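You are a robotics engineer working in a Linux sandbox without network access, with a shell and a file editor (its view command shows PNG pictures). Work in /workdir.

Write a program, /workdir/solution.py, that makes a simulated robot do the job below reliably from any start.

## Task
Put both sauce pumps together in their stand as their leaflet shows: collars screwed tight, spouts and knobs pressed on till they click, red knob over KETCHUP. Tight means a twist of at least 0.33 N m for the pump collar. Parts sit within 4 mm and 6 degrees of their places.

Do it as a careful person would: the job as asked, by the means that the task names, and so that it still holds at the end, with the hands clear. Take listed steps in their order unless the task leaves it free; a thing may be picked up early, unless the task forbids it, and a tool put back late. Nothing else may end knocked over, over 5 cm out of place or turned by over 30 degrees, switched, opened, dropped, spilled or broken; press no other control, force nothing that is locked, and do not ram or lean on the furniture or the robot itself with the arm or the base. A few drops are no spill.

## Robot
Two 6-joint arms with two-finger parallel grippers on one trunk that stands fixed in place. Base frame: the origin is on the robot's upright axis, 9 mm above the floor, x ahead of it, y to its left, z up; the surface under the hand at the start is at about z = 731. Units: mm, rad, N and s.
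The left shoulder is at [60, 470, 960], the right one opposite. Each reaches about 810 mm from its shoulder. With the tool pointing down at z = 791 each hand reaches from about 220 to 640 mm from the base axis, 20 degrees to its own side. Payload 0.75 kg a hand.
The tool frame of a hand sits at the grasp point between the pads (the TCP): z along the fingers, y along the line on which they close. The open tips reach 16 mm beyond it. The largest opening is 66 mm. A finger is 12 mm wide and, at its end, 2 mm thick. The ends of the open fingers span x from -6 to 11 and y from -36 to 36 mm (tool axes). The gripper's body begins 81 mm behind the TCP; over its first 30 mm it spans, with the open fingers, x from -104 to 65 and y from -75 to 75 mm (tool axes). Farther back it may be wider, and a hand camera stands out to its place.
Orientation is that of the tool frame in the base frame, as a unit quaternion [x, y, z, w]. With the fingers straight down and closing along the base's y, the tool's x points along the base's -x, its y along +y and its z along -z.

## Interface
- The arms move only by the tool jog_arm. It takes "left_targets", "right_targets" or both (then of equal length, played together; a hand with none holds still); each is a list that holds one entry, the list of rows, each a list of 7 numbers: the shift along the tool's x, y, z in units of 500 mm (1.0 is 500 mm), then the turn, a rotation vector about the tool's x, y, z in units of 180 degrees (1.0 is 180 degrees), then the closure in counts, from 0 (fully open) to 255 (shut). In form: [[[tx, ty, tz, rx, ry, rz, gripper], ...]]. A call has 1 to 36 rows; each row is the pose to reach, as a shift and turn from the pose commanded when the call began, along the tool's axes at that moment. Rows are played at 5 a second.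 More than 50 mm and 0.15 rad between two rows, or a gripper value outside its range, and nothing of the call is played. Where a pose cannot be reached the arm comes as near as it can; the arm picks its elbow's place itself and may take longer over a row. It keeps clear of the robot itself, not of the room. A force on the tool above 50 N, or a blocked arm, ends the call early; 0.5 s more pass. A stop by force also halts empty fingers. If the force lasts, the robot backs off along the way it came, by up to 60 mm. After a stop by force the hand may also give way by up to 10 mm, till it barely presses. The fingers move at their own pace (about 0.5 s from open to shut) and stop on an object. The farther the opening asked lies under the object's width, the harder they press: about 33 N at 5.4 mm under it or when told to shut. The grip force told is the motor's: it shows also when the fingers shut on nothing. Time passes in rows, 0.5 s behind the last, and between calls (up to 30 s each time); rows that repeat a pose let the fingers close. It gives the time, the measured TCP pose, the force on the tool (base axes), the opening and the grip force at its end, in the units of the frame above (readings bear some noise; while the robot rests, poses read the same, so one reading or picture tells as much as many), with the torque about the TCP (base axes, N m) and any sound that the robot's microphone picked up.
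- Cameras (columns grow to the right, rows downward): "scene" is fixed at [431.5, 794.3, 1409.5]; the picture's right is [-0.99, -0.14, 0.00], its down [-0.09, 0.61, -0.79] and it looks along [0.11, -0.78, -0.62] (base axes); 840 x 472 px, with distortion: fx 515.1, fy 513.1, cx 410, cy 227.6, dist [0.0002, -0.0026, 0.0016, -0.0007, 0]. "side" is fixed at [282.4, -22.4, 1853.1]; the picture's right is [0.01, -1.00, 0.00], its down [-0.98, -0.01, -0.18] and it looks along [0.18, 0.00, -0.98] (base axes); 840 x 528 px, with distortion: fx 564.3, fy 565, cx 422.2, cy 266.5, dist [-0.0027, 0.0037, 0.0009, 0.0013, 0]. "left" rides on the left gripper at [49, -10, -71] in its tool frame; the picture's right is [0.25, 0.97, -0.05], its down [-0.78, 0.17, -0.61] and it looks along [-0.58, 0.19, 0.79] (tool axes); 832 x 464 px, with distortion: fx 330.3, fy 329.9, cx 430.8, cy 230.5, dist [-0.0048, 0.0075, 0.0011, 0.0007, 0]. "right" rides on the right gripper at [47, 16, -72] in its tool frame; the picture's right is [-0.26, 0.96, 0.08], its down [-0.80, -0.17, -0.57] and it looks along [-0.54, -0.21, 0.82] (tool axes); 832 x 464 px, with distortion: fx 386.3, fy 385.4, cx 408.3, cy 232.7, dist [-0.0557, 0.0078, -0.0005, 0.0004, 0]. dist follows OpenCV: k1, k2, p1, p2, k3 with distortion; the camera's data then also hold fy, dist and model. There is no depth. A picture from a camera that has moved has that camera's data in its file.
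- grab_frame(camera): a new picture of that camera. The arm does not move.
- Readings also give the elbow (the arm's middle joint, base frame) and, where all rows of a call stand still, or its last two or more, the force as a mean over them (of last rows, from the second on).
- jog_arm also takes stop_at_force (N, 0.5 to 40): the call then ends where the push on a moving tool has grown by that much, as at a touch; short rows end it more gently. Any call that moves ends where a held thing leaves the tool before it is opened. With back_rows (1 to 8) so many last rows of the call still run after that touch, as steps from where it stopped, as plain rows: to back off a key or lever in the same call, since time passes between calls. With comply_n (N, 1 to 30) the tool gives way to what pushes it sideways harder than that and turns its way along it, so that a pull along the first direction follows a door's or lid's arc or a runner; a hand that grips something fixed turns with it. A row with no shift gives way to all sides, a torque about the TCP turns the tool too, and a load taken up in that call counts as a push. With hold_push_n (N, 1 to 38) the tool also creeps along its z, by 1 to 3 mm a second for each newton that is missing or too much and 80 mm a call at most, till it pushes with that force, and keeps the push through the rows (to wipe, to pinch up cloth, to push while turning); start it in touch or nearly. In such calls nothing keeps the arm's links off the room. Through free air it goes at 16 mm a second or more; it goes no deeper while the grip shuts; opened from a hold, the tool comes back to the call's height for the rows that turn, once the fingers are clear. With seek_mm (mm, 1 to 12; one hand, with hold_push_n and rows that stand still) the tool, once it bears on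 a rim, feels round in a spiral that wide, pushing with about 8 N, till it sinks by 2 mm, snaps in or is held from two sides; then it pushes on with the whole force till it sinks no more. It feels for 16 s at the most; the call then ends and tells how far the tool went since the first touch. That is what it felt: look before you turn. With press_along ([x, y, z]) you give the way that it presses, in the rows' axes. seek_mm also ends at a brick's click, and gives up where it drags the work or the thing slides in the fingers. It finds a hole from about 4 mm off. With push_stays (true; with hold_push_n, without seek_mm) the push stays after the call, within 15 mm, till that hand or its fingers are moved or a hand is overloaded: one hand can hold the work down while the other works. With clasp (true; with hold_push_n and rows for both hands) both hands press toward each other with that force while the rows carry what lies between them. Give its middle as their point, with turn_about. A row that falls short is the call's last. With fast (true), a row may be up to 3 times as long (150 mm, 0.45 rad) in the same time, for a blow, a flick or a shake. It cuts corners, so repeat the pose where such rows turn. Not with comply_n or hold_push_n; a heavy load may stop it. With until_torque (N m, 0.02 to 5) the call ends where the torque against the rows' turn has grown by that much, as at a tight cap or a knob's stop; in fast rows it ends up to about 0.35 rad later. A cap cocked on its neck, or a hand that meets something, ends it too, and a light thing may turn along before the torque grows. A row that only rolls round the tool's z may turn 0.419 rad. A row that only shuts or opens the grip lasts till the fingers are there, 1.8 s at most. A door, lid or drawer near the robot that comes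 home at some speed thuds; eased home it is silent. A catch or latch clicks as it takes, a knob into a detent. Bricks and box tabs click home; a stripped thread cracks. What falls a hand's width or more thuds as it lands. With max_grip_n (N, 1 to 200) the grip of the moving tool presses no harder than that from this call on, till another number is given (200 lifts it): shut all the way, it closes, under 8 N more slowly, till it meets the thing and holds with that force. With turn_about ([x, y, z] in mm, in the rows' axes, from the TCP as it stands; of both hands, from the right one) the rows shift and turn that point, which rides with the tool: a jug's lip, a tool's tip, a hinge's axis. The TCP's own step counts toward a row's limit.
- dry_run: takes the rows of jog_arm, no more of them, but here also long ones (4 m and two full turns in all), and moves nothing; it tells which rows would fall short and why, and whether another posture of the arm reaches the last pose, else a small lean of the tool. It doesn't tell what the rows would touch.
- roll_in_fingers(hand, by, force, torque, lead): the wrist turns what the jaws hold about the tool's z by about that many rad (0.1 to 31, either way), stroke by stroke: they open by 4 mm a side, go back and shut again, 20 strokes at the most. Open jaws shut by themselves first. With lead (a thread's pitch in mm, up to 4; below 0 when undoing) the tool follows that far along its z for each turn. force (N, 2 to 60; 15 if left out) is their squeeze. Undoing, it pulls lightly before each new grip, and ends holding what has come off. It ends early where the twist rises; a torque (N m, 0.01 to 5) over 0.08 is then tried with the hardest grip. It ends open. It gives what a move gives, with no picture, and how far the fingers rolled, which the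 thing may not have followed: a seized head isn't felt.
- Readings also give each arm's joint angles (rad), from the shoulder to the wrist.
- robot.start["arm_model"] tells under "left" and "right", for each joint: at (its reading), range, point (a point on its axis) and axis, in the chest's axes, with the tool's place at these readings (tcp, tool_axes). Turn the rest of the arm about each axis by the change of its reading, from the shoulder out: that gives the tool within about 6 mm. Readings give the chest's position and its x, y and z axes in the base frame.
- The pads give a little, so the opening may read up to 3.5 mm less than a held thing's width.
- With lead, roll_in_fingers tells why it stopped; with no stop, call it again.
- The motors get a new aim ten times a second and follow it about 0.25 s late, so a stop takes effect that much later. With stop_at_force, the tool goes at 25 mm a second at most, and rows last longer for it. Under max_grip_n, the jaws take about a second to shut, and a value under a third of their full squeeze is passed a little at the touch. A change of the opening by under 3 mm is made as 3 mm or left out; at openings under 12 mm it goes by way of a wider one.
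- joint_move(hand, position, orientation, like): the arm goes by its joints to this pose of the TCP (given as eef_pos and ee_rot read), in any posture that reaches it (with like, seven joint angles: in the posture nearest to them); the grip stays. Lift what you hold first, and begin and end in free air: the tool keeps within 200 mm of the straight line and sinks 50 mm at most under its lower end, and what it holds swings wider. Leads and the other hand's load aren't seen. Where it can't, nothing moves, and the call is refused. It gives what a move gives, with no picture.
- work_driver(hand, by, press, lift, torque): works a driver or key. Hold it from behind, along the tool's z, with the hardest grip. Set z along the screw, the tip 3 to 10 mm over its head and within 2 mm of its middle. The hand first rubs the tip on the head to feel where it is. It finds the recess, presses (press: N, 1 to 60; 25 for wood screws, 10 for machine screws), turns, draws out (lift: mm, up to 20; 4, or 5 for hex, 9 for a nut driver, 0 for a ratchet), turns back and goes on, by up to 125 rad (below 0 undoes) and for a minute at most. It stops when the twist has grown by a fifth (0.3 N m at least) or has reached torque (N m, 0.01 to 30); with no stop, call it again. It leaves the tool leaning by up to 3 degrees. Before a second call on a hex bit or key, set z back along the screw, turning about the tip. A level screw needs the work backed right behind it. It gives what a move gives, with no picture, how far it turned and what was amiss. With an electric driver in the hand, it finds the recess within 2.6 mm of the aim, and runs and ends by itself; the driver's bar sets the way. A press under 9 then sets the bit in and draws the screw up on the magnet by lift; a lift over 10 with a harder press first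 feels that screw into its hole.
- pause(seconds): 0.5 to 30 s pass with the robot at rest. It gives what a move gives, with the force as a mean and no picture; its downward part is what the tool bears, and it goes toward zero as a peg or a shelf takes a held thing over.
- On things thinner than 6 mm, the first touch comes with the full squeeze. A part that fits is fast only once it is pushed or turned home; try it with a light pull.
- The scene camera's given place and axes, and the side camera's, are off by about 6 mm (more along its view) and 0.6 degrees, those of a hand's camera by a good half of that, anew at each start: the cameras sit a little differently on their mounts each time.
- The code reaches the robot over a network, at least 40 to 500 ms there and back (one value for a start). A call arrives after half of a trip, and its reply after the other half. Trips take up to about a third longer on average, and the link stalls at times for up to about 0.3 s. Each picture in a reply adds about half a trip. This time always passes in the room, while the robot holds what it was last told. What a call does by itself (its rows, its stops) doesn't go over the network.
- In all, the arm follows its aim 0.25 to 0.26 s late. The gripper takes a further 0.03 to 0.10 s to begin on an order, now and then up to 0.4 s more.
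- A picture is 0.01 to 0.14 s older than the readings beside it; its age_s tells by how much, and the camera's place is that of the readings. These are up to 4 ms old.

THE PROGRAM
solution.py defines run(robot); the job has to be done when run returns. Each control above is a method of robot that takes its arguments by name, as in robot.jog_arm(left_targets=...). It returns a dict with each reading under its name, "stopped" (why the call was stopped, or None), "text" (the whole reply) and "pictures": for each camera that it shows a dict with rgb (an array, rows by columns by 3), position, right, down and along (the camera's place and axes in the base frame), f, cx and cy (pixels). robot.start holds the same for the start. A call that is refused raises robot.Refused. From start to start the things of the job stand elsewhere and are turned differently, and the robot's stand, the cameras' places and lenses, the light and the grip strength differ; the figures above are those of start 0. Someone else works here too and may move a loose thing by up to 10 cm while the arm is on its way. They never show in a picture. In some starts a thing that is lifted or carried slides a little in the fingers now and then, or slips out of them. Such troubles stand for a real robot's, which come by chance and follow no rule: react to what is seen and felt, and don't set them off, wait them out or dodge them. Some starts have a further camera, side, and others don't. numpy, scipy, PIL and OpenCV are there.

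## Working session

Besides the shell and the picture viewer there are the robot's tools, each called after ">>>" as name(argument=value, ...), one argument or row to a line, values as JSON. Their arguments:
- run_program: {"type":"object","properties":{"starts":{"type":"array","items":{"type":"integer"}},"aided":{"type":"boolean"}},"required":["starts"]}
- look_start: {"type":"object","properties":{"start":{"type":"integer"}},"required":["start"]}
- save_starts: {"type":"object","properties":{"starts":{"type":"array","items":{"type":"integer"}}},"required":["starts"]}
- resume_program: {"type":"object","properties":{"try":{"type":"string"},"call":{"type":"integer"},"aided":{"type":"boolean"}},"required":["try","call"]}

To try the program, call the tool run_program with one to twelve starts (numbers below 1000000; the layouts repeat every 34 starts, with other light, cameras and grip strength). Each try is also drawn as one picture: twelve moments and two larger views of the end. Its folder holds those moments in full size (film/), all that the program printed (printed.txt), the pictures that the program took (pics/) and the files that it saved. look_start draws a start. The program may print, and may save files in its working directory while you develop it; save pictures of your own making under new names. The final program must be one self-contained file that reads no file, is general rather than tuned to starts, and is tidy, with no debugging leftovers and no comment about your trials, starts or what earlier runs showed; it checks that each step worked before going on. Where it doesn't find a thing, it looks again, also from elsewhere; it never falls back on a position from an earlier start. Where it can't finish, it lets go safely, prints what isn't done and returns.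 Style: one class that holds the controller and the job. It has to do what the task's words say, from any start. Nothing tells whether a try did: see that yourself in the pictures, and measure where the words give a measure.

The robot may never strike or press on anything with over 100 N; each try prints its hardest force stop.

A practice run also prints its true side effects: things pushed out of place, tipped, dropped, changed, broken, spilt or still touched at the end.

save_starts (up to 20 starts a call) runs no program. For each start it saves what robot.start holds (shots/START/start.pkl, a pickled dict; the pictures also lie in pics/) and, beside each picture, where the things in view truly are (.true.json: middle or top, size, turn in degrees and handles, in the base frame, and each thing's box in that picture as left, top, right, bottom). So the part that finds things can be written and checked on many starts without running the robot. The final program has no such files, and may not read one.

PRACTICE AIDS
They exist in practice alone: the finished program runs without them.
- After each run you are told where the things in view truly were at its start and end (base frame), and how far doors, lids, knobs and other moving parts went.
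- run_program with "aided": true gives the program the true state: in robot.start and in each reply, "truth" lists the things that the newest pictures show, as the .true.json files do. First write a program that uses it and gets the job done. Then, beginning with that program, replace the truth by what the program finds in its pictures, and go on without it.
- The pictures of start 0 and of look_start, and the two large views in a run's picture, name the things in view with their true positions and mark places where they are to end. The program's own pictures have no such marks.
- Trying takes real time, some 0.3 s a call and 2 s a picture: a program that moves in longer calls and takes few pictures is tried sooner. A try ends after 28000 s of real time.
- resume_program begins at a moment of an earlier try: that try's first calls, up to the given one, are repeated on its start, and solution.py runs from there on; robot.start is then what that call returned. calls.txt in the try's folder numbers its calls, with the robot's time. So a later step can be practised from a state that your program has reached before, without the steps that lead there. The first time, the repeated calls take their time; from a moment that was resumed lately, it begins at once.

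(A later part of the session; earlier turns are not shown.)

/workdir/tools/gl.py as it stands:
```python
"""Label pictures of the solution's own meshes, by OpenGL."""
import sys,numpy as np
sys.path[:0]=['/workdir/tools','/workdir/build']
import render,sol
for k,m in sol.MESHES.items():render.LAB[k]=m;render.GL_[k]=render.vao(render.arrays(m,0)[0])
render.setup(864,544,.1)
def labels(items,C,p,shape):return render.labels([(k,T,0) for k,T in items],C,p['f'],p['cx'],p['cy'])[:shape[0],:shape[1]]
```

```bash
cd /workdir && cat tools/clean.py tools/label.py tools/cutouts.py | cut -c1-260; cat tools/train.py | cut -c1-240; ls runs | tail -30; ls data/real | head -50; du -sh data/real; df -h . | tail -1
```

```text
"""python tools/clean.py RUN... : looks.pkl -> clean.pkl (poses checked by the truth or in hindsight)"""
import sys,pickle,view,numpy as np
from sol import *
def mid(f):
    if f[0]=='spout':V=apply(scaled(f[1],f[2]),MESHES[f[0]].V);return (V.min(0)+V.max(0))/2 if 0 else apply(scaled(f[1],f[2]),MESHES[f[0]].middle)
    return apply(scaled(f[1],f[2]),MESHES[f[0]].middle)
def residuals(k):
    """frame number -> (distance, tilt difference) for parts that the truth lists"""
    P=[f for f in k['frames'] if f[0] in KINDS];pairs=[];lost=set()
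    for t in k.get('truth') or []:
        kind=t['name'].split()[-1];fs=[f for f in P if f[0]==kind]
        if kind not in KINDS:continue
        f=min(fs,key=lambda f:norm(mid(f)-t['centre']),default=None)
        if f is None or norm(mid(f)-t['centre'])>35:lost.add(kind)
        else:pairs.append((f,t))
    if len(pairs)<4:return {},lost
    A=np.array([mid(f) for f,t in pairs]);B=np.array([t['centre'] for f,t in pairs]);w=np.ones(len(A));c=A.mean(0)
    J=np.concatenate([np.c_[-skew(a-c),np.eye(3),(a-c)] for a in A])
    for s in(10,5,3,2,2):
        W=np.repeat(w,3);x=np.linalg.solve(J.T@(J*W[:,None])+np.diag([1e4]*3+[1e-3]*3+[1e4]),J.T@(W*(B-A).ravel()));r=B-A-(J@x).reshape(-1,3);w=1/(1+(norm(r)/s)**2)**2
    return {f[4]:(e,0 if f[0]=='ball' else abs(np.degrees(np.arccos(min(abs(f[1][2,2]),1)))-min(t['tilt'],180-t['tilt']))) for (f,t),e in zip(pairs,r)},lost
def root(k):return [f for f in k['frames'] if f[0]=='mat'][0]
if __name__=='__main__':
  for run in sys.argv[1:]:
    d=view.folder(run);K=view.items_of(d+'/looks.pkl');first=next((k for k in K if sum(f[0] in KINDS for f in k['frames'])>10),None)
    if first is None:continue
    for k in K:
        if not any(f[0] in KINDS for f in k['frames']):
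            r0,r1=root(first),root(k);k['frames']+=[(f[0],r1[1]@stretched(inverse(r0[1])@f[1],r1[2]/r0[2]),r1[2],None,f[4],False) for f in first['frames'] if f[0] in KINDS];k['early']=1
    gone=[]
    for k in K:
        far=lambda kind,at:min([norm(mid(f)-at) for f in k['frames'] if f[0]==kind],default=99)>25
        T=[(t['name'].split()[-1],np.array(t['centre'])) for t in k.get('truth') or [] if t['name'].split()[-1] in KINDS]
        gone=[g for g in gone if not any(g[0]==n and norm(g[1]-at)<10 for n,at in T) and sum(n==g[0] for n,_ in T)<len(KINDS[g[0]].bays)]
        gone=[g for g in gone+T if far(*g)];k['spheres']=[(at,MESHES[n].radius+15) for n,at in gone]
    later={};out=[];stat={};last=None
    for k in K[::-1]:
        res,lost=residuals(k);k['doubt']=[];miss=set(lost);R=inverse(root(k)[1]);P=[f for f in k['frames'] if f[0] in KINDS]
        for f in P:
            at=apply(R,mid(f));ok=f[3] is not None and f[3]>.42
            if f[4] in res:ok=norm(res[f[4]][0])<3.3 and res[f[4]][1]<5.5 or f[3] is not None and f[3]>.55
            elif not ok and not f[5]:ok=f[4] in later and norm(later[f[4]]-at)<2.5 or f[3] is None and f[4] not in later
            if ok and(f[3] is not None or f[4] in res) and not f[5]:later[f[4]]=at
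            if not ok:
                k['doubt'].append(f);miss.add(f[0])
                if f[3] is not None:stat[f[0]]=stat.get(f[0],0)+1
        miss|={n for n,kind in KINDS.items() if sum(f[0]==n for f in P)<len(kind.bays)}
        k['missing']=list(miss);k['complete']=not miss;k['quality']=(1,100)
        if k.get('early') or any(f[0] in('lid','jar') and f[3] is not None for f in k['doubt']) or sum(f[3] is not None for f in k['doubt'])>2:continue
        out.append(k)
    out=out[::-1]
    for k in out:k['weight']=1.5/sum(np.exp(-(span(k['C'],j['C'])/15)**2) for j in out if j['name']==k['name'] and abs(j['n']-k['n'])<120)
    out=[k for k in out if k['weight']>.25 or np.random.random()<k['weight']*4]
    for k in out:k['weight']=max(k['weight'],.25)
    pickle.Pickler;f=open(d+'/clean.pkl','wb');[pickle.dump(k,f) for k in out];f.close();print(run,len(out),'of',len(K),'doubts',stat)
"""python tools/label.py NET FOLDER... : looks.pkl -> data/real/*.npy (rgb+label, upright) and *.idx"""
import sys,os,pickle,glob,numpy as np,cv2
sys.path[:0]=['/workdir/tools','/workdir/build']
import gl,train,view
from sol import *
from sheet import sheet
W=train.views(np.load(f'/workdir/data/{sys.argv[1]}.npy'));os.makedirs('/workdir/data/real',exist_ok=True);rng=np.random.default_rng(0)
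def grow(m,r):return cv2.distanceTransform((~m).astype('u1'),cv2.DIST_L2,3)<=r
DARK=[L.pan,L.pan_in,L.collar,L.collar_top,L.collar_in,L.piston,L.well,L.neck_in,L.socket_in,L.bore,L.grate,L.jar_in]
CHROME=[L.tube,L.hub,L.plug,L.rod,L.neck,L.socket,L.ball,L.spring,L.spring_end,L.socket_in,L.piston,L.grate_side]
def make(bgr,k):
    p,C=k['pic'],k['C'];sh=bgr.shape[:2];hand=k['name'] in HANDS;rgb=np.ascontiguousarray(bgr[...,::-1]);qt=round(np.arctan2(p['right'][2],-p['down'][2])/(90*DEG))
    z=np.rot90(train.logits(W,np.ascontiguousarray(np.rot90(rgb,qt))),-qt);z=cv2.resize(np.ascontiguousarray(z),sh[::-1]);net=z.argmax(2)
    items=[(f[0],scaled(f[1],f[2])) for f in k['frames'] if f[0]!='leaflets'];lab=gl.labels(items,C,p,sh);arms=[]
    for h,(T,w,q) in k['tools'].items():
        up,fo,_,_=links(np.array([60.,470*SIDE[h],960]),q)
        if h!=k['name']:arms+=[('palm',T),('forearm',fo),('upper arm',up),('cam',T@pose(at=(55,0,-75)))]
    arm=gl.labels(items+arms,C,p,sh)==L.robot;near=grow(arm,45 if hand else 16)
    if hand:near[:,:170]|=lab[:,:170]<=L.holder;near[:,-170:]|=lab[:,-170:]<=L.holder
    s=cv2.GaussianBlur(rgb,(0,0),1.2).astype('f');grey=(np.ptp(s,axis=2)<10+.22*s.max(2))&(s.max(2)<135);own=np.take_along_axis(z,lab[...,None].astype(int),2)[...,0];d=z[...,L.robot]-own
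    out=lab.copy();green=(s[...,1]>s[...,0]*1.1+2);ground=(lab==L.mat)|(lab==L.holder);dark=np.isin(lab,DARK);body=grow(arm&(lab!=L.robot),45 if hand else 16);free=(lab!=L.robot)&(body|~grow(lab==L.robot,2.5))
    out[free&body&grey&(lab>L.robot)&(net!=lab)&(arm|(d>-3))]=255
    if not k.get('complete'):out[grow(grow(~grow(~(ground&~green),1.5),1.5),3)&(lab<=L.holder)]=255
    out[free&body&ground&~green]=255
    out[free&(near|(lab==0))&grey&~green&(d>np.where(lab==0,0,np.where(dark,4,1)))&(body|~dark)]=L.robot
    out[free&arm&grey&~green&~dark&((lab<=L.holder)|(d>-2))]=L.robot
    out[(lab==0)&grey&((~grow(lab==L.robot,12)&~(arm&(out==L.robot)))|(d>0)&~arm)]=254
    out[~free&(lab>0)&(lab!=L.robot)&grow((out==L.robot)&free,3)]=255
    stand=[f for f in k['frames'] if f[0]=='stand'][0];Cs=inverse(stand[1])@C;yy,xx=np.mgrid[:sh[0],:sh[1]];ray=np.dstack([(xx-p['cx'])/p['f'],(yy-p['cy'])/p['f'],xx*0+1])@Cs[:3,:3].T
    t=-Cs[2,3]/np.minimum(ray[...,2],-.01);land=Cs[:2,3]+ray[...,:2]*t[...,None];table=(np.abs(land+(70,0))<(220,490)).all(2)
    if k.get('missing'):
        ls=sum((list(np.unique(KINDS[m].shape.labels))+CHROME*(m in('spout','plunger','spring','ball','grate')) for m in k['missing']),[]);out[grow(np.isin(net,ls)&table&~grow(lab>L.robot,3),5 if hand else 3)&(lab<=L.holder)]=255
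    for at,rad in k.get('spheres',[]):
        P=apply(inverse(C),at)
        if P[2]>rad:out[(np.hypot(xx-p['cx']-P[0]/P[2]*p['f'],yy-p['cy']-P[1]/P[2]*p['f'])<rad*p['f']*norm(P)/P[2]**2)&(out!=L.robot)]=255
    for f in k.get('doubt',[]):
        P=apply(inverse(C)@scaled(f[1],f[2]),MESHES[f[0]].middle)
        m=gl.labels([(f[0],scaled(f[1],f[2]))],C,p,sh)>0;out[grow(m,min(8*p['f']/max(P[2],50),40))&(out!=L.robot)]=255
    return np.ascontiguousarray(np.rot90(np.dstack([rgb,out]),qt)),np.rot90(net,qt)
def centres(lab,net):
    lab=lab*(lab!=254)
    imp=cv2.LUT(lab,train.IMP);k=np.ones((3,3),'u1');hi=cv2.dilate(lab,k);b=((hi!=cv2.erode(lab,k))&(hi<255))*cv2.dilate(imp,k)**2+((net!=lab)&(lab<255)&((net>3)|(lab>3)))*np.float32(.06)
    w=cv2.GaussianBlur(cv2.resize(b.astype('f'),None,fx=.125,fy=.125,interpolation=cv2.INTER_AREA),(0,0),5).astype(float)+.008;j=rng.choice(w.size,96,p=(w/w.sum()).ravel());return (np.c_[j%w.shape[1],j//w.shape[1]]*8+4).astype('i2'),w.mean()
if __name__=='__main__':
  for d in sys.argv[2:]:
    K=view.items_of(d+('/clean.pkl' if os.path.exists(d+'/clean.pkl') else '/looks.pkl'));name=os.path.basename(d.rstrip('/'));idx=[]
    for f in glob.glob(f'/workdir/data/real/{name}-*.npy'):os.remove(f)
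    for k in K:
        q,due=k['quality']
        if due>30 and q<(.33 if k['n']==0 else .25):continue
        a,net=make(view.image(d,k),k);c,w=centres(np.ascontiguousarray(a[...,3]),net);f=f"/workdir/data/real/{name}-{k['n']}-{k['name']}.npy";np.save(f,a);idx.append((f,c,w*k.get('weight',1)))
    pickle.dump(idx,open(f'/workdir/data/real/{name}.idx','wb'));print(name,len(idx),'of',len(K),end='; ',flush=True)
"""python tools/cutouts.py : collects whole, well-fitted real parts -> data/cut.pkl"""
import glob,os,pickle,view,gl,cv2,numpy as np
from sol import *
out={}
for d in sorted(glob.glob('/workdir/runs/*')+glob.glob('/workdir/boot/*')):
    name=os.path.basename(d)
    if not os.path.exists(f'/workdir/data/real/{name}.idx'):continue
    for k in view.items_of(d+('/clean.pkl' if os.path.exists(d+'/clean.pkl') else '/looks.pkl')):
        path=f"/workdir/data/real/{name}-{k['n']}-{k['name']}.npy";p=k['pic'];a=None
        if not os.path.exists(path) or np.random.random()>k.get('weight',1):continue
        for f in k['frames']:
            if f[0] not in KINDS or (f[3] or 0)<.55:continue
            P=apply(inverse(k['C'])@scaled(f[1],f[2]),MESHES[f[0]].V)
            if P[:,2].min()<30:continue
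            uv=P[:,:2]/P[:,2:]*p['f']+[p['cx'],p['cy']]
            if a is None:qt=round(np.arctan2(p['right'][2],-p['down'][2])/(90*DEG));a=np.rot90(np.load(path),-qt);m=a[...,3]==L.mat;mat=np.percentile(a[m][::7,:3],65,axis=0) if m.sum()>3000 else None
            (x0,y0),(x1,y1)=uv.min(0).astype(int)-5,uv.max(0).astype(int)+6
            if mat is None or min(x0,y0)<0 or x1>a.shape[1] or y1>a.shape[0]:continue
            own=gl.labels([(f[0],scaled(f[1],f[2]))],k['C'],p,a.shape[:2])[y0:y1,x0:x1];c=a[y0:y1,x0:x1].copy()
            if (c[...,3]==own)[own>0].mean()<.96:continue
            c[...,3]=own;out.setdefault((f[0],k['name'] in HANDS),[]).append((np.ascontiguousarray(np.rot90(c,qt)),mat))
for path in np.random.permutation(glob.glob('/workdir/data/syn_*.npy'))[:30]:
    for a in np.load(path,mmap_mode='r'):
        a=np.array(a);lab=a[...,3];m=lab==L.mat;mat=np.percentile(a[m][::7,:3],65,axis=0) if m.sum()>1000 else np.array([55.,115,90])
        n,cc,st,_=cv2.connectedComponentsWithStats((lab>L.mat).astype('u1'))
        for i,(x,y,w,h,area) in enumerate(st):
            if not i or area<100 or min(x,y)<5 or x+w>250 or y+h>250:continue
            c=a[y-5:y+h+5,x-5:x+w+5].copy();c[...,3]*=cc[y-5:y+h+5,x-5:x+w+5]==i;ls=set(np.unique(c[...,3]))-{0}
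            for name,kind in KINDS.items():
                if ls<=set(kind.shape.labels) and max(w,h)>.9*min(2*kind.shape.radius,80):out.setdefault((name,.5),[]).append((c,mat))
for k,v in out.items():np.random.shuffle(v);del v[300:]
pickle.dump(out,open('/workdir/data/cut.pkl','wb'));print({k[0]:len(v) for k,v in out.items() if k[1]==.5},os.path.getsize('/workdir/data/cut.pkl')>>20,'MB')
"""python tools/train.py NAME STEPS LR REALSHARE [INIT] ; start several for more cores (shared weights)."""
import sys,os,glob,time,pickle,numpy as np,cv2
from scipy.linalg.blas import sgemm
from scipy.sparse import csr_matrix
sys.path.insert(0,'/workdir/src');from a_geom import LABELS,L
cv2.setNumThreads(1)
CH=[32,48,64,64,64];K=len(LABELS)
SH=[(48,32),(288,32)]
for a,b in zip(CH,CH[1:]):SH+=[(4*a,b),(9*b,b),(9*b,b)]
for a,b in zip(CH[::-1],CH[-2::-1]):SH+=[(a,b),(9*b,b)]
SH+=[(32,K)];NP=sum((a+1)*b for a,b in SH)
def views(f):
    o=0;W=[]
    for a,b in SH:m=f[o:o+(a+1)*b].reshape(a+1,b);W.append((m[:-1],m[-1]));o+=m.size
    return W
def edge0(y):y[0]=0;y[-1]=0;y[:,0]=0;y[:,-1]=0;return y
def pad(x):y=np.empty((x.shape[0]+2,x.shape[1]+2,x.shape[2]),'f');y[1:-1,1:-1]=x;return edge0(y)
def conv(x,W,y):
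    h,w,c=x.shape;X=x.reshape(-1,c);Yf=y.reshape(h*w,-1)[w+1:-w-1];B=990000//(c*c)//16*16;Wt=[k.T for k in W.reshape(9,c,-1)]
    for o in range(0,len(Yf),B):
        t=Yf[o:o+B].T;n=t.shape[1]
        for k in range(9):s=o+k//3*w+k%3;sgemm(1.,Wt[k],X[s:s+n].T,1.,t,0,0,1)
    return edge0(y)
def convb(x,W,g,G,dx):
    h,w,c=x.shape;X=x.reshape(-1,c);gf=g.reshape(h*w,-1)[w+1:-w-1];B=990000//(c*c)//16*16;Gt=[k.T for k in G[0].reshape(9,c,-1)]
    for o in range(0,len(gf),B):
        t=gf[o:o+B].T;n=t.shape[1]
        for k in range(9):s=o+k//3*w+k%3;sgemm(1.,t,X[s:s+n].T,1.,Gt[k],0,1,1)
    G[1][:]+=np.ones(len(gf),'f')@gf
    return conv(g,np.ascontiguousarray(W.reshape(9,c,-1)[::-1].transpose(0,2,1)),dx)
def full(x,b):y=np.empty_like(x);y.reshape(len(x),-1)[:]=np.tile(b,x.shape[1]);return y
def relu(x):return np.maximum(x,0,out=x)
MIX=np.array([[1.4,8,0],[1.4,-8,-8],[1.4,0,8]],'f')
def prep(rgb):return cv2.transform(cv2.LUT(rgb,(np.sqrt(np.arange(256)/255)-.62).astype('f')),MIX.T)
def upb(g):
    """adjoint of bilinear doubling; g is padded"""
    g=g.copy();g[0]=g[1];g[-1]=g[-2];g[:,0]=g[:,1];g[:,-1]=g[:,-2];a=g[1:-2:2]+g[2:-1:2];a*=3;a+=g[:-3:2];a+=g[3::2];b=a[:,1:-2:2]+a[:,2:-1:2];b*=3;b+=a[:,:-3:2];b+=a[:,3::2];b*=1/16;return b
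def forward(W,rgb):
    x=pad(prep(rgb));h,w=rgb.shape[0]//2,rgb.shape[1]//2
    c0=np.lib.stride_tricks.as_strided(x,(h,w,4,12),(x.strides[0]*2,24,x.strides[0],4)).reshape(-1,48);a0=pad(relu(c0@W[0][0]+W[0][1]).reshape(h,w,-1));e=[relu(conv(a0,W[1][0],full(a0,W[1][1])))];D=[];Up=[];i=2
    for l in range(4):
        h//=2;w//=2;c=e[-1][1:-1,1:-1].reshape(h,2,w,-1).transpose(0,2,1,3).reshape(h*w,-1);a=pad(relu(c@W[i][0]+W[i][1]).reshape(h,w,-1));b=relu(conv(a,W[i+1][0],full(a,W[i+1][1])));e.append(relu(conv(b,W[i+2][0],a+W[i+2][1])));D.append((c
    x=e[4]
    for l in(3,2,1,0):
        c=x[1:-1,1:-1].reshape(h*w,-1);a=e[l].copy();a[1:-1,1:-1]+=cv2.resize((c@W[i][0]+W[i][1]).reshape(h,w,-1),(2*w,2*h));relu(a);h*=2;w*=2;x=conv(a,W[i+1][0],a+W[i+1][1])
        if l:relu(x)
        Up.append((c,a,x));i+=2
    return x,(c0,a0,e,D,Up)
def backward(W,G,g,tape):
    c0,a0,e,D,Up=tape;i=len(W)-1;ge=[]
    def lin(i,c,g):G[i][0][:]+=c.T@g;G[i][1][:]+=np.ones(len(g),'f')@g
    for l in range(4):
        i-=2;c,a,x=Up[3-l]
        if l:g*=x>0
        g=convb(a,W[i+1][0],g,G[i+1],g.copy());g*=a>0;ge.append(g);u=upb(g);uf=u.reshape(len(c),-1);lin(i,c,uf);g=pad((uf@W[i][0].T).reshape(*u.shape[:2],-1))
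    for l in(3,2,1,0):
        i-=3;c,a,b=D[l];g*=e[l+1]>0;gb=convb(b,W[i+2][0],g,G[i+2],np.zeros_like(b));gb*=b>0;g=convb(a,W[i+1][0],gb,G[i+1],g);g*=a>0;h,w=a.shape[0]-2,a.shape[1]-2;gf=g[1:-1,1:-1].reshape(h*w,-1);lin(i,c,gf)
        g=ge[l];g[1:-1,1:-1]+=(gf@W[i][0].T).reshape(h,w,2,-1).transpose(0,2,1,3).reshape(2*h,2*w,-1)
    g*=e[0]>0;g=convb(a0,W[1][0],g,G[1],np.zeros_like(a0));g*=a0>0;lin(0,c0,g[1:-1,1:-1].reshape(len(c0),-1))
def logits(W,rgb):
    h,w=rgb.shape[:2];x=forward(W,np.pad(rgb,((0,-h%32),(0,-w%32),(0,0)),'edge'))[0][1:h//2+1,1:w//2+1];return x@W[-1][0]+W[-1][1]
IMP=np.ones(256,'f')*1.6;IMP[[L.room,L.mat,L.robot]]=.45;IMP[[L.holder,L.wall,L.well,L.ketchup,L.mustard]]=.9;IMP[[L.ball,L.socket,L.socket_in,L.plug,L.piston,L.rod,L.collar_in,L.stem,L.hub,L.bore,L.spring_end,L.flange]]=2.6
def augment(rgb,r,m=1):
    U,G=r.uniform,r.normal;v=(np.arange(256)[:,None]/255)*np.exp(G(0,.035,3)+G(0,.03)*np.array([1,-1,1])+np.clip(G(0,.15),-.45,.25));k=U(.7,.95);v=np.where(v>k,k+(1-k)*np.tanh((v-k)/(1-k)),v)**np.exp(G(0,.1));b=U(-.04,.04)
    x=cv2.LUT(rgb,((v*(U(.94,1)-b)+b)*255).astype('f')[:,None]);s=U(.8,1.2);x=cv2.transform(x,np.eye(3)*s+(1-s)/3);t=.3+.85*U(0,1)**(1/m**2);x=cv2.GaussianBlur(x,(0,0),t)
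    o=r.integers(0,256,2);n=NOISE[r.integers(3)][o[0]:o[0]+x.shape[0],o[1]:o[1]+x.shape[1]];x=cv2.scaleAdd(n,U(0,2.1)**2*m,x)
    if r.random()<.7*m:a=U(0,m);x=cv2.addWeighted(x,1+a,cv2.GaussianBlur(x,(0,0),U(.9,1.6)),-a,0)
    return cv2.convertScaleAbs(relu(x))
def sample(lab,r,n=3072):
    k=np.ones((3,3),'u1');hi=cv2.dilate(lab,k);imp=cv2.LUT(lab,IMP);b=((hi!=cv2.erode(lab,k))&(hi<255))*cv2.dilate(imp,k)**1.3
    s=cv2.resize(b+imp**2*.012,None,fx=.25,fy=.25,interpolation=cv2.INTER_AREA);w=cv2.GaussianBlur(s,(0,0),.7)+cv2.GaussianBlur(s,(0,0),3)*.4+.008;c=np.cumsum(w.ravel());j=np.searchsorted(c,(np.arange(n)+r.random())/(n+1)*c[-1])
    y=j//w.shape[1]*4+r.integers(0,4,n);x=j%w.shape[1]*4+r.integers(0,4,n);ok=lab[y,x]<255;return y[ok],x[ok],min(1.6,(w.mean()/.12)**.6)
def one(W,G,rgb,lab,r):
    y,x,wt=sample(lab*(lab!=254),r)
    if len(y)<50:return 0,0
    f,tape=forward(W,rgb);h,w,c=f.shape;fy=np.clip(y/2+.75,1,h-2.001);fx=np.clip(x/2+.75,1,w-2.001);iy,ix=fy.astype(int),fx.astype(int);fy-=iy;fx-=ix;i=iy*w+ix;n=len(i)
    S=csr_matrix((np.c_[(1-fy)*(1-fx),(1-fy)*fx,fy*(1-fx),fy*fx].astype('f').ravel(),np.c_[i,i+1,i+w,i+w+1].ravel(),np.arange(n+1)*4),(n,h*w));p=S@f.reshape(-1,c);z=p@W[-1][0]+W[-1][1];z-=z.max(1)[:,None];np.maximum(z,-22,out=z);np.exp(z,ou
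    if G is not None:
        z-=.0002/K;z[np.arange(n),t]-=.9998;z*=np.float32(wt/3072);G[-1][0][:]+=p.T@z;G[-1][1][:]+=z.sum(0);backward(W,G,edge0((S.T@(z@W[-1][0].T)).reshape(h,w,c)),tape)
    return -np.log(pt).mean()*wt,wt
def ortho(M):
    M=M/(np.linalg.norm(M)+1e-12)
    for _ in range(5):A=M.T@M;M=3.4445*M+M@(-4.775*A+2.0315*A@A)
    return M
def quantise(f,step=.2):
    o=f.copy();ints=[];scales=[]
    for w,b in views(o):
        s=np.float16(np.sqrt((w**2).mean(0))*step*min(1,(w.size/30000)**.5)*(1.15 if w.size>3e4 else .9)+1e-4);s=np.maximum(s,np.float16(np.abs(w).max(0)/120));q=np.round(w/s);w[:]=q*s;b[:]=np.float16(b);ints.append(q.astype('i1'));scales+=
    return o,ints,scales
_n=np.random.default_rng(0).normal(0,1,(680,680,4)).astype('f');_n=_n[...,:3]*.6+_n[...,3:]*.8;NOISE=[_n,cv2.GaussianBlur(_n,(0,0),.55)*1.7,cv2.GaussianBlur(_n,(0,0),.9)*2.4]
def fetch(fs,r):
    with open(fs[r.integers(len(fs))],'rb') as f:n=(os.fstat(f.fileno()).st_size-128)//262144;a=np.frombuffer(os.pread(f.fileno(),262144,128+262144*int(r.integers(n))),'u1').reshape(256,256,4)
    if r.random()<.5:a=a[:,::-1]
    if r.random()<.04:a=np.rot90(a,r.integers(4))
    return augment(np.ascontiguousarray(a[...,:3]),r),np.ascontiguousarray(a[...,3])
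def index():
    I=sum((pickle.load(open(f,'rb')) for f in glob.glob('/workdir/data/real/*.idx')),[]);w=np.array([i[2] for i in I])**.7;return I,np.cumsum(w/max(w.sum(),1e-9))
def ungreen(rgb,mat,to):
    x=rgb.astype('f');w=np.array([-1,1,0],'f');g=cv2.GaussianBlur(x@w-.035*x[...,1],(0,0),.6)/max(mat@w-.035*mat[1],12)
    return (x+np.clip(g,0,1.25)[...,None]*(to-mat).astype('f'))
def table_colour(mat,r):return np.minimum(mat[1]*r.uniform(1.1,1.9),225)*np.exp(r.normal(0,.025,3))
CUT=[]
def paste(rgb,lab,mat,r,count):
    if not CUT:CUT.extend(v for k,v in pickle.load(open('/workdir/data/cut.pkl','rb')).items() for _ in range(int(1+2*(k[1]>0))*(3 if k[0]=='barrel' else 2 if k[0] in('ball','spring','spout','plunger') else 1)))
    h,w=lab.shape;x=rgb.astype('f');good=np.flatnonzero(((lab==0)*(rgb[...,1]>90)|(lab==L.mat)&(r.random()<.5)|(lab>3)&(r.random()<.15))[::8,::8])
    for _ in range(count*(len(good)>60)):
        v=CUT[r.integers(len(CUT))];c,m=v[r.integers(len(v))];j=good[r.integers(len(good))];at=np.array([j%(w//8),j//(w//8)])*8;s=min(np.exp(r.normal(.05,.22)),220/max(c.shape[:2]))
        y=(ungreen(c[...,:3],m,table_colour(m,r)) if lab[at[1],at[0]]!=L.mat else c[...,:3].astype('f'))*np.float32(np.clip(mat[1]/m[1],.75,1.3)**.7);l=c[...,3]
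        if r.random()<.5:y,l=y[:,::-1],l[:,::-1]
        A=cv2.getRotationMatrix2D((c.shape[1]/2,c.shape[0]/2),r.uniform(-180,180)*(1 if r.random()<.7 else .15),s);A[:,2]+=at-np.array(c.shape[1::-1])/2
        l2=cv2.warpAffine(np.ascontiguousarray(l),A,(w,h),flags=cv2.INTER_NEAREST);front=(lab!=L.robot)&(lab!=255);al=cv2.warpAffine(cv2.GaussianBlur((l>0).astype('f'),(0,0),r.uniform(.6,1.1)),A,(w,h))
        sg=max(c.shape[:2])*s*r.uniform(.03,.12);sh=cv2.warpAffine(cv2.GaussianBlur(al[::4,::4],(0,0),sg/4+.3),np.c_[4*np.eye(2),r.normal(0,sg,2)],(w,h));x*=(1-r.uniform(0,.45)*sh*front)[...,None]
        x+=(al*front)[...,None]*(cv2.warpAffine(np.ascontiguousarray(y),A,(w,h),flags=cv2.INTER_CUBIC,borderMode=cv2.BORDER_REPLICATE)-x);lab=np.where((l2>0)&front,l2,lab)
    return cv2.convertScaleAbs(relu(x)),lab
def fetch_real(ix,r,open_=None):
    if open_ is None:open_=r.random()<.25
    f,cs,_=ix[0][np.searchsorted(ix[1],r.random()*.99999)]
    try:a=np.load(f,mmap_mode='r')
    except Exception:return fetch_real(ix,r)
    t=np.array(a[4::12,4::12]);t=t[t[...,3]==L.mat][:,:3];mat=np.percentile(t,65,axis=0) if len(t)>20 else np.array([55.,115,90])
    H,Wd=a.shape[:2];h,w=[(256,256),(256,256),(224,320),(320,416)][r.integers(4)];c=cs[r.integers(len(cs))]+r.normal(0,25,2);u=r.random()
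    if open_:
        t=np.array(a[4::12,4::12]);g=t[...,1].astype('f');flat=(t[...,3]==L.mat)|(t[...,3]==0)&(g>100)&(cv2.dilate(g,None)-cv2.erode(g,None)<30);flat=cv2.blur(flat.astype('f'),(h//12,h//12),borderType=cv2.BORDER_CONSTANT);j=np.flatnonzero(f
        if len(j)<r.uniform(1,300) or (t[...,3]==L.mat).mean()<.08:return fetch_real(ix,r,True)
        j=r.choice(j);c=np.array([j%flat.shape[1],j//flat.shape[1]])*12.
    if u<.45:
        x,y=np.clip(c-[w/2,h/2],0,[Wd-w,H-h]).astype(int);a=a[y:y+h,x:x+w];rgb,lab=a[...,:3],a[...,3]
    else:
        s=np.exp(r.normal(0,.16));c=np.clip(c,np.array([w,h])*.42/s,[Wd-w*.42/s,H-h*.42/s]);A=cv2.getRotationMatrix2D(tuple(c),r.normal(0,14),s);A[:,2]+=np.array([w,h])/2-c
        rgb=cv2.warpAffine(a,A,(w,h),flags=cv2.INTER_CUBIC,borderMode=cv2.BORDER_REPLICATE)[...,:3];lab=cv2.warpAffine(a,A,(w,h),flags=cv2.INTER_NEAREST,borderValue=(255,)*4)[...,3]
    if r.random()<.5:rgb,lab=rgb[:,::-1],lab[:,::-1]
    bare=r.random()<.3+.2*open_ and (lab[::8,::8]==L.mat).mean()>.2
    if r.random()<.03+.4*(f.endswith('side.npy') or bare):k=r.integers(4);rgb,lab=np.rot90(rgb,k),np.rot90(lab,k)
    rgb,lab=np.ascontiguousarray(rgb),np.ascontiguousarray(lab)
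    if bare:rgb=cv2.convertScaleAbs(relu(ungreen(rgb,mat,table_colour(mat,r))));lab=np.where(lab==L.holder,255,lab*(lab!=L.mat)).astype('u1')
    if r.random()<.1+.8*open_:rgb,lab=paste(rgb,lab,mat,r,r.integers(1,3)+2*open_)
    return augment(np.ascontiguousarray(rgb),r,.6),np.ascontiguousarray(lab)
if __name__=='__main__':
    name,steps,lr,share=sys.argv[1],int(sys.argv[2]),float(sys.argv[3]),float(sys.argv[4]);r=np.random.default_rng();path=f'/dev/shm/{name}.bin';new=not os.path.exists(path);M=np.asarray(np.memmap(path,'f','w+' if new else 'r+',shape=(3*NP+
    if new:
        for k,(w,b) in enumerate(views(P)):w[:]=r.normal(0,(2/len(w))**.5*(.4 if k in(4,7,10,13) or k>13 else 1),w.shape)
        if len(sys.argv)>5:P[:]=np.load(sys.argv[5])
    acc=np.zeros((2,2));t0=time.time();done=0
    while M[-1]<steps:
        if done%50==0:fs=[glob.glob('/workdir/data/syn_*.npy'),index()]
        u=M[-1]/steps;g=np.zeros(NP,'f');G=views(g);W=views(quantise(P)[0] if share and u>.85 else P.copy())
        for b in range(8):k=int(r.random()<share);acc[k]+=one(W,G,*(fetch,fetch_real)[k](fs[k],r),r)
        n=np.linalg.norm(g)
        if not np.isfinite(n):continue
        g/=n;M[-1]+=1;s=int(M[-1]);e=np.float32(lr*min(s/150,1,(1-u)/.7+.003));M1*=.92;M1+=.08*g;M2*=.995;M2+=.005*g*g+1e-20;ad=views(M1/(np.sqrt(M2/np.float32(1-.995**s))+1e-7))
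        for k,((w,b),(m,_),(a,ab)) in enumerate(zip(views(P),views(M1*.92+.08*g),ad)):
            w*=1-e*.03;w-=e*(a*1.5 if k==len(SH)-1 else ortho(m)*np.float32(3.2*max(1,w.shape[1]/len(w))**.5));b-=e*ab
        done+=1
        if done%250==0:print(s,(acc[:,0]/(acc[:,1]+1e-9)).round(4),round(time.time()-t0),flush=True);acc*=0;np.save(f'/workdir/data/{name}.npy',P)
    np.save(f'/workdir/data/{name}.npy',P)
016_start4
017_start20
018_start20
018_start3
018_start4
018_start7
019_start20
019_start3
019_start4
019_start7
020_start69
020_start74
020_start78
020_start86
021_start69
021_start71
021_start75
021_start86
022_start105
022_start46
022_start66
022_start88
023_start106
023_start107
023_start108
023_start109
023_start110
023_start111
023_start112
023_start113
015_start1-17-left.npy
015_start1-19-left.npy
015_start1-21-left.npy
015_start1-25-left.npy
015_start1-29-left.npy
015_start1-30-right.npy
015_start1-31-left.npy
015_start1-32-right.npy
015_start1.idx
015_start3-16-left.npy
015_start3-19-left.npy
015_start3-23-left.npy
015_start3-24-left.npy
015_start3.idx
015_start4-101-right.npy
015_start4-105-right.npy
015_start4-111-right.npy
015_start4-115-right.npy
015_start4-120-left.npy
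015_start4-124-left.npy
015_start4-128-left.npy
015_start4-132-left.npy
015_start4-133-right.npy
015_start4-138-left.npy
015_start4-139-right.npy
015_start4-144-left.npy
015_start4-145-right.npy
015_start4-147-right.npy
015_start4-149-right.npy
015_start4-154-right.npy
015_start4-16-left.npy
015_start4-160-right.npy
015_start4-161-left.npy
015_start4-166-right.npy
015_start4-167-left.npy
015_start4-170-right.npy
015_start4-171-left.npy
015_start4-176-right.npy
015_start4-177-left.npy
015_start4-179-left.npy
015_start4-18-left.npy
015_start4-182-left.npy
015_start4-187-left.npy
015_start4-189-left.npy
015_start4-190-left.npy
015_start4-22-left.npy
015_start4-26-left.npy
015_start4-27-right.npy
015_start4-32-left.npy
015_start4-33-right.npy
4.6G	data/real
/dev/vda        252G   17G   65G  21% /
```

```bash
cd /workdir && grep -n "grate" code/a_geom.py && grep -n -A22 "^def hand_balls" code/c_arms.py && cat tools/build.py
```

```text
120:LABELS = ("room mat holder robot rim wall well tray ketchup mustard pan pan_in grate grate_side jar jar_in lid "
226:    "grate": [box(-21.5, 21.5, -94.5, 94.5, 13.5, 16, [L.grate_side, L.grate_side, L.grate]),
227:              box(-21.5, -19, -94.5, 94.5, 0, 13.5, L.grate_side), box(19, 21.5, -94.5, 94.5, 0, 13.5, L.grate_side)],
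104:def hand_balls(opening):
105-    finger = FINGER_BALLS + [0, opening / 2, 0, 0]
106-    return np.r_[finger, finger @ MIRROR, PALM_BALLS]
107-
108-
"""python tools/build.py [NET] -> /workdir/build/sol.py"""
import sys,glob,os,lzma,base64,numpy as np
sys.path.insert(0,'/workdir/tools');os.makedirs('/workdir/build',exist_ok=True)
if len(sys.argv)>1:
    import train
    _,ints,sc=train.quantise(np.load(f'/workdir/data/{sys.argv[1]}.npy'))
    raw=b''.join(sc[2*k].tobytes()+sc[2*k+1].tobytes()+q.tobytes() for k,q in enumerate(ints))
    t=base64.b85encode(lzma.compress(raw,lzma.FORMAT_XZ,filters=[dict(id=lzma.FILTER_LZMA2,preset=9|lzma.PRESET_EXTREME,lc=0,lp=0,pb=0)])).decode()
    open('/workdir/build/weights.txt','w').write('WEIGHTS = """\n'+'\n'.join(t[i:i+120] for i in range(0,len(t),120))+'\n"""\n')
s=''.join(open(f).read() for f in sorted(glob.glob('/workdir/code/*.py')))
open('/workdir/build/sol.tmp','w').write(s+(open('/workdir/build/weights.txt').read() if os.path.exists('/workdir/build/weights.txt') else ''));os.replace('/workdir/build/sol.tmp','/workdir/build/sol.py')
compile(s,'sol','exec');print(s.count('\n'),'lines',os.path.getsize('/workdir/build/sol.py'),'bytes')
```

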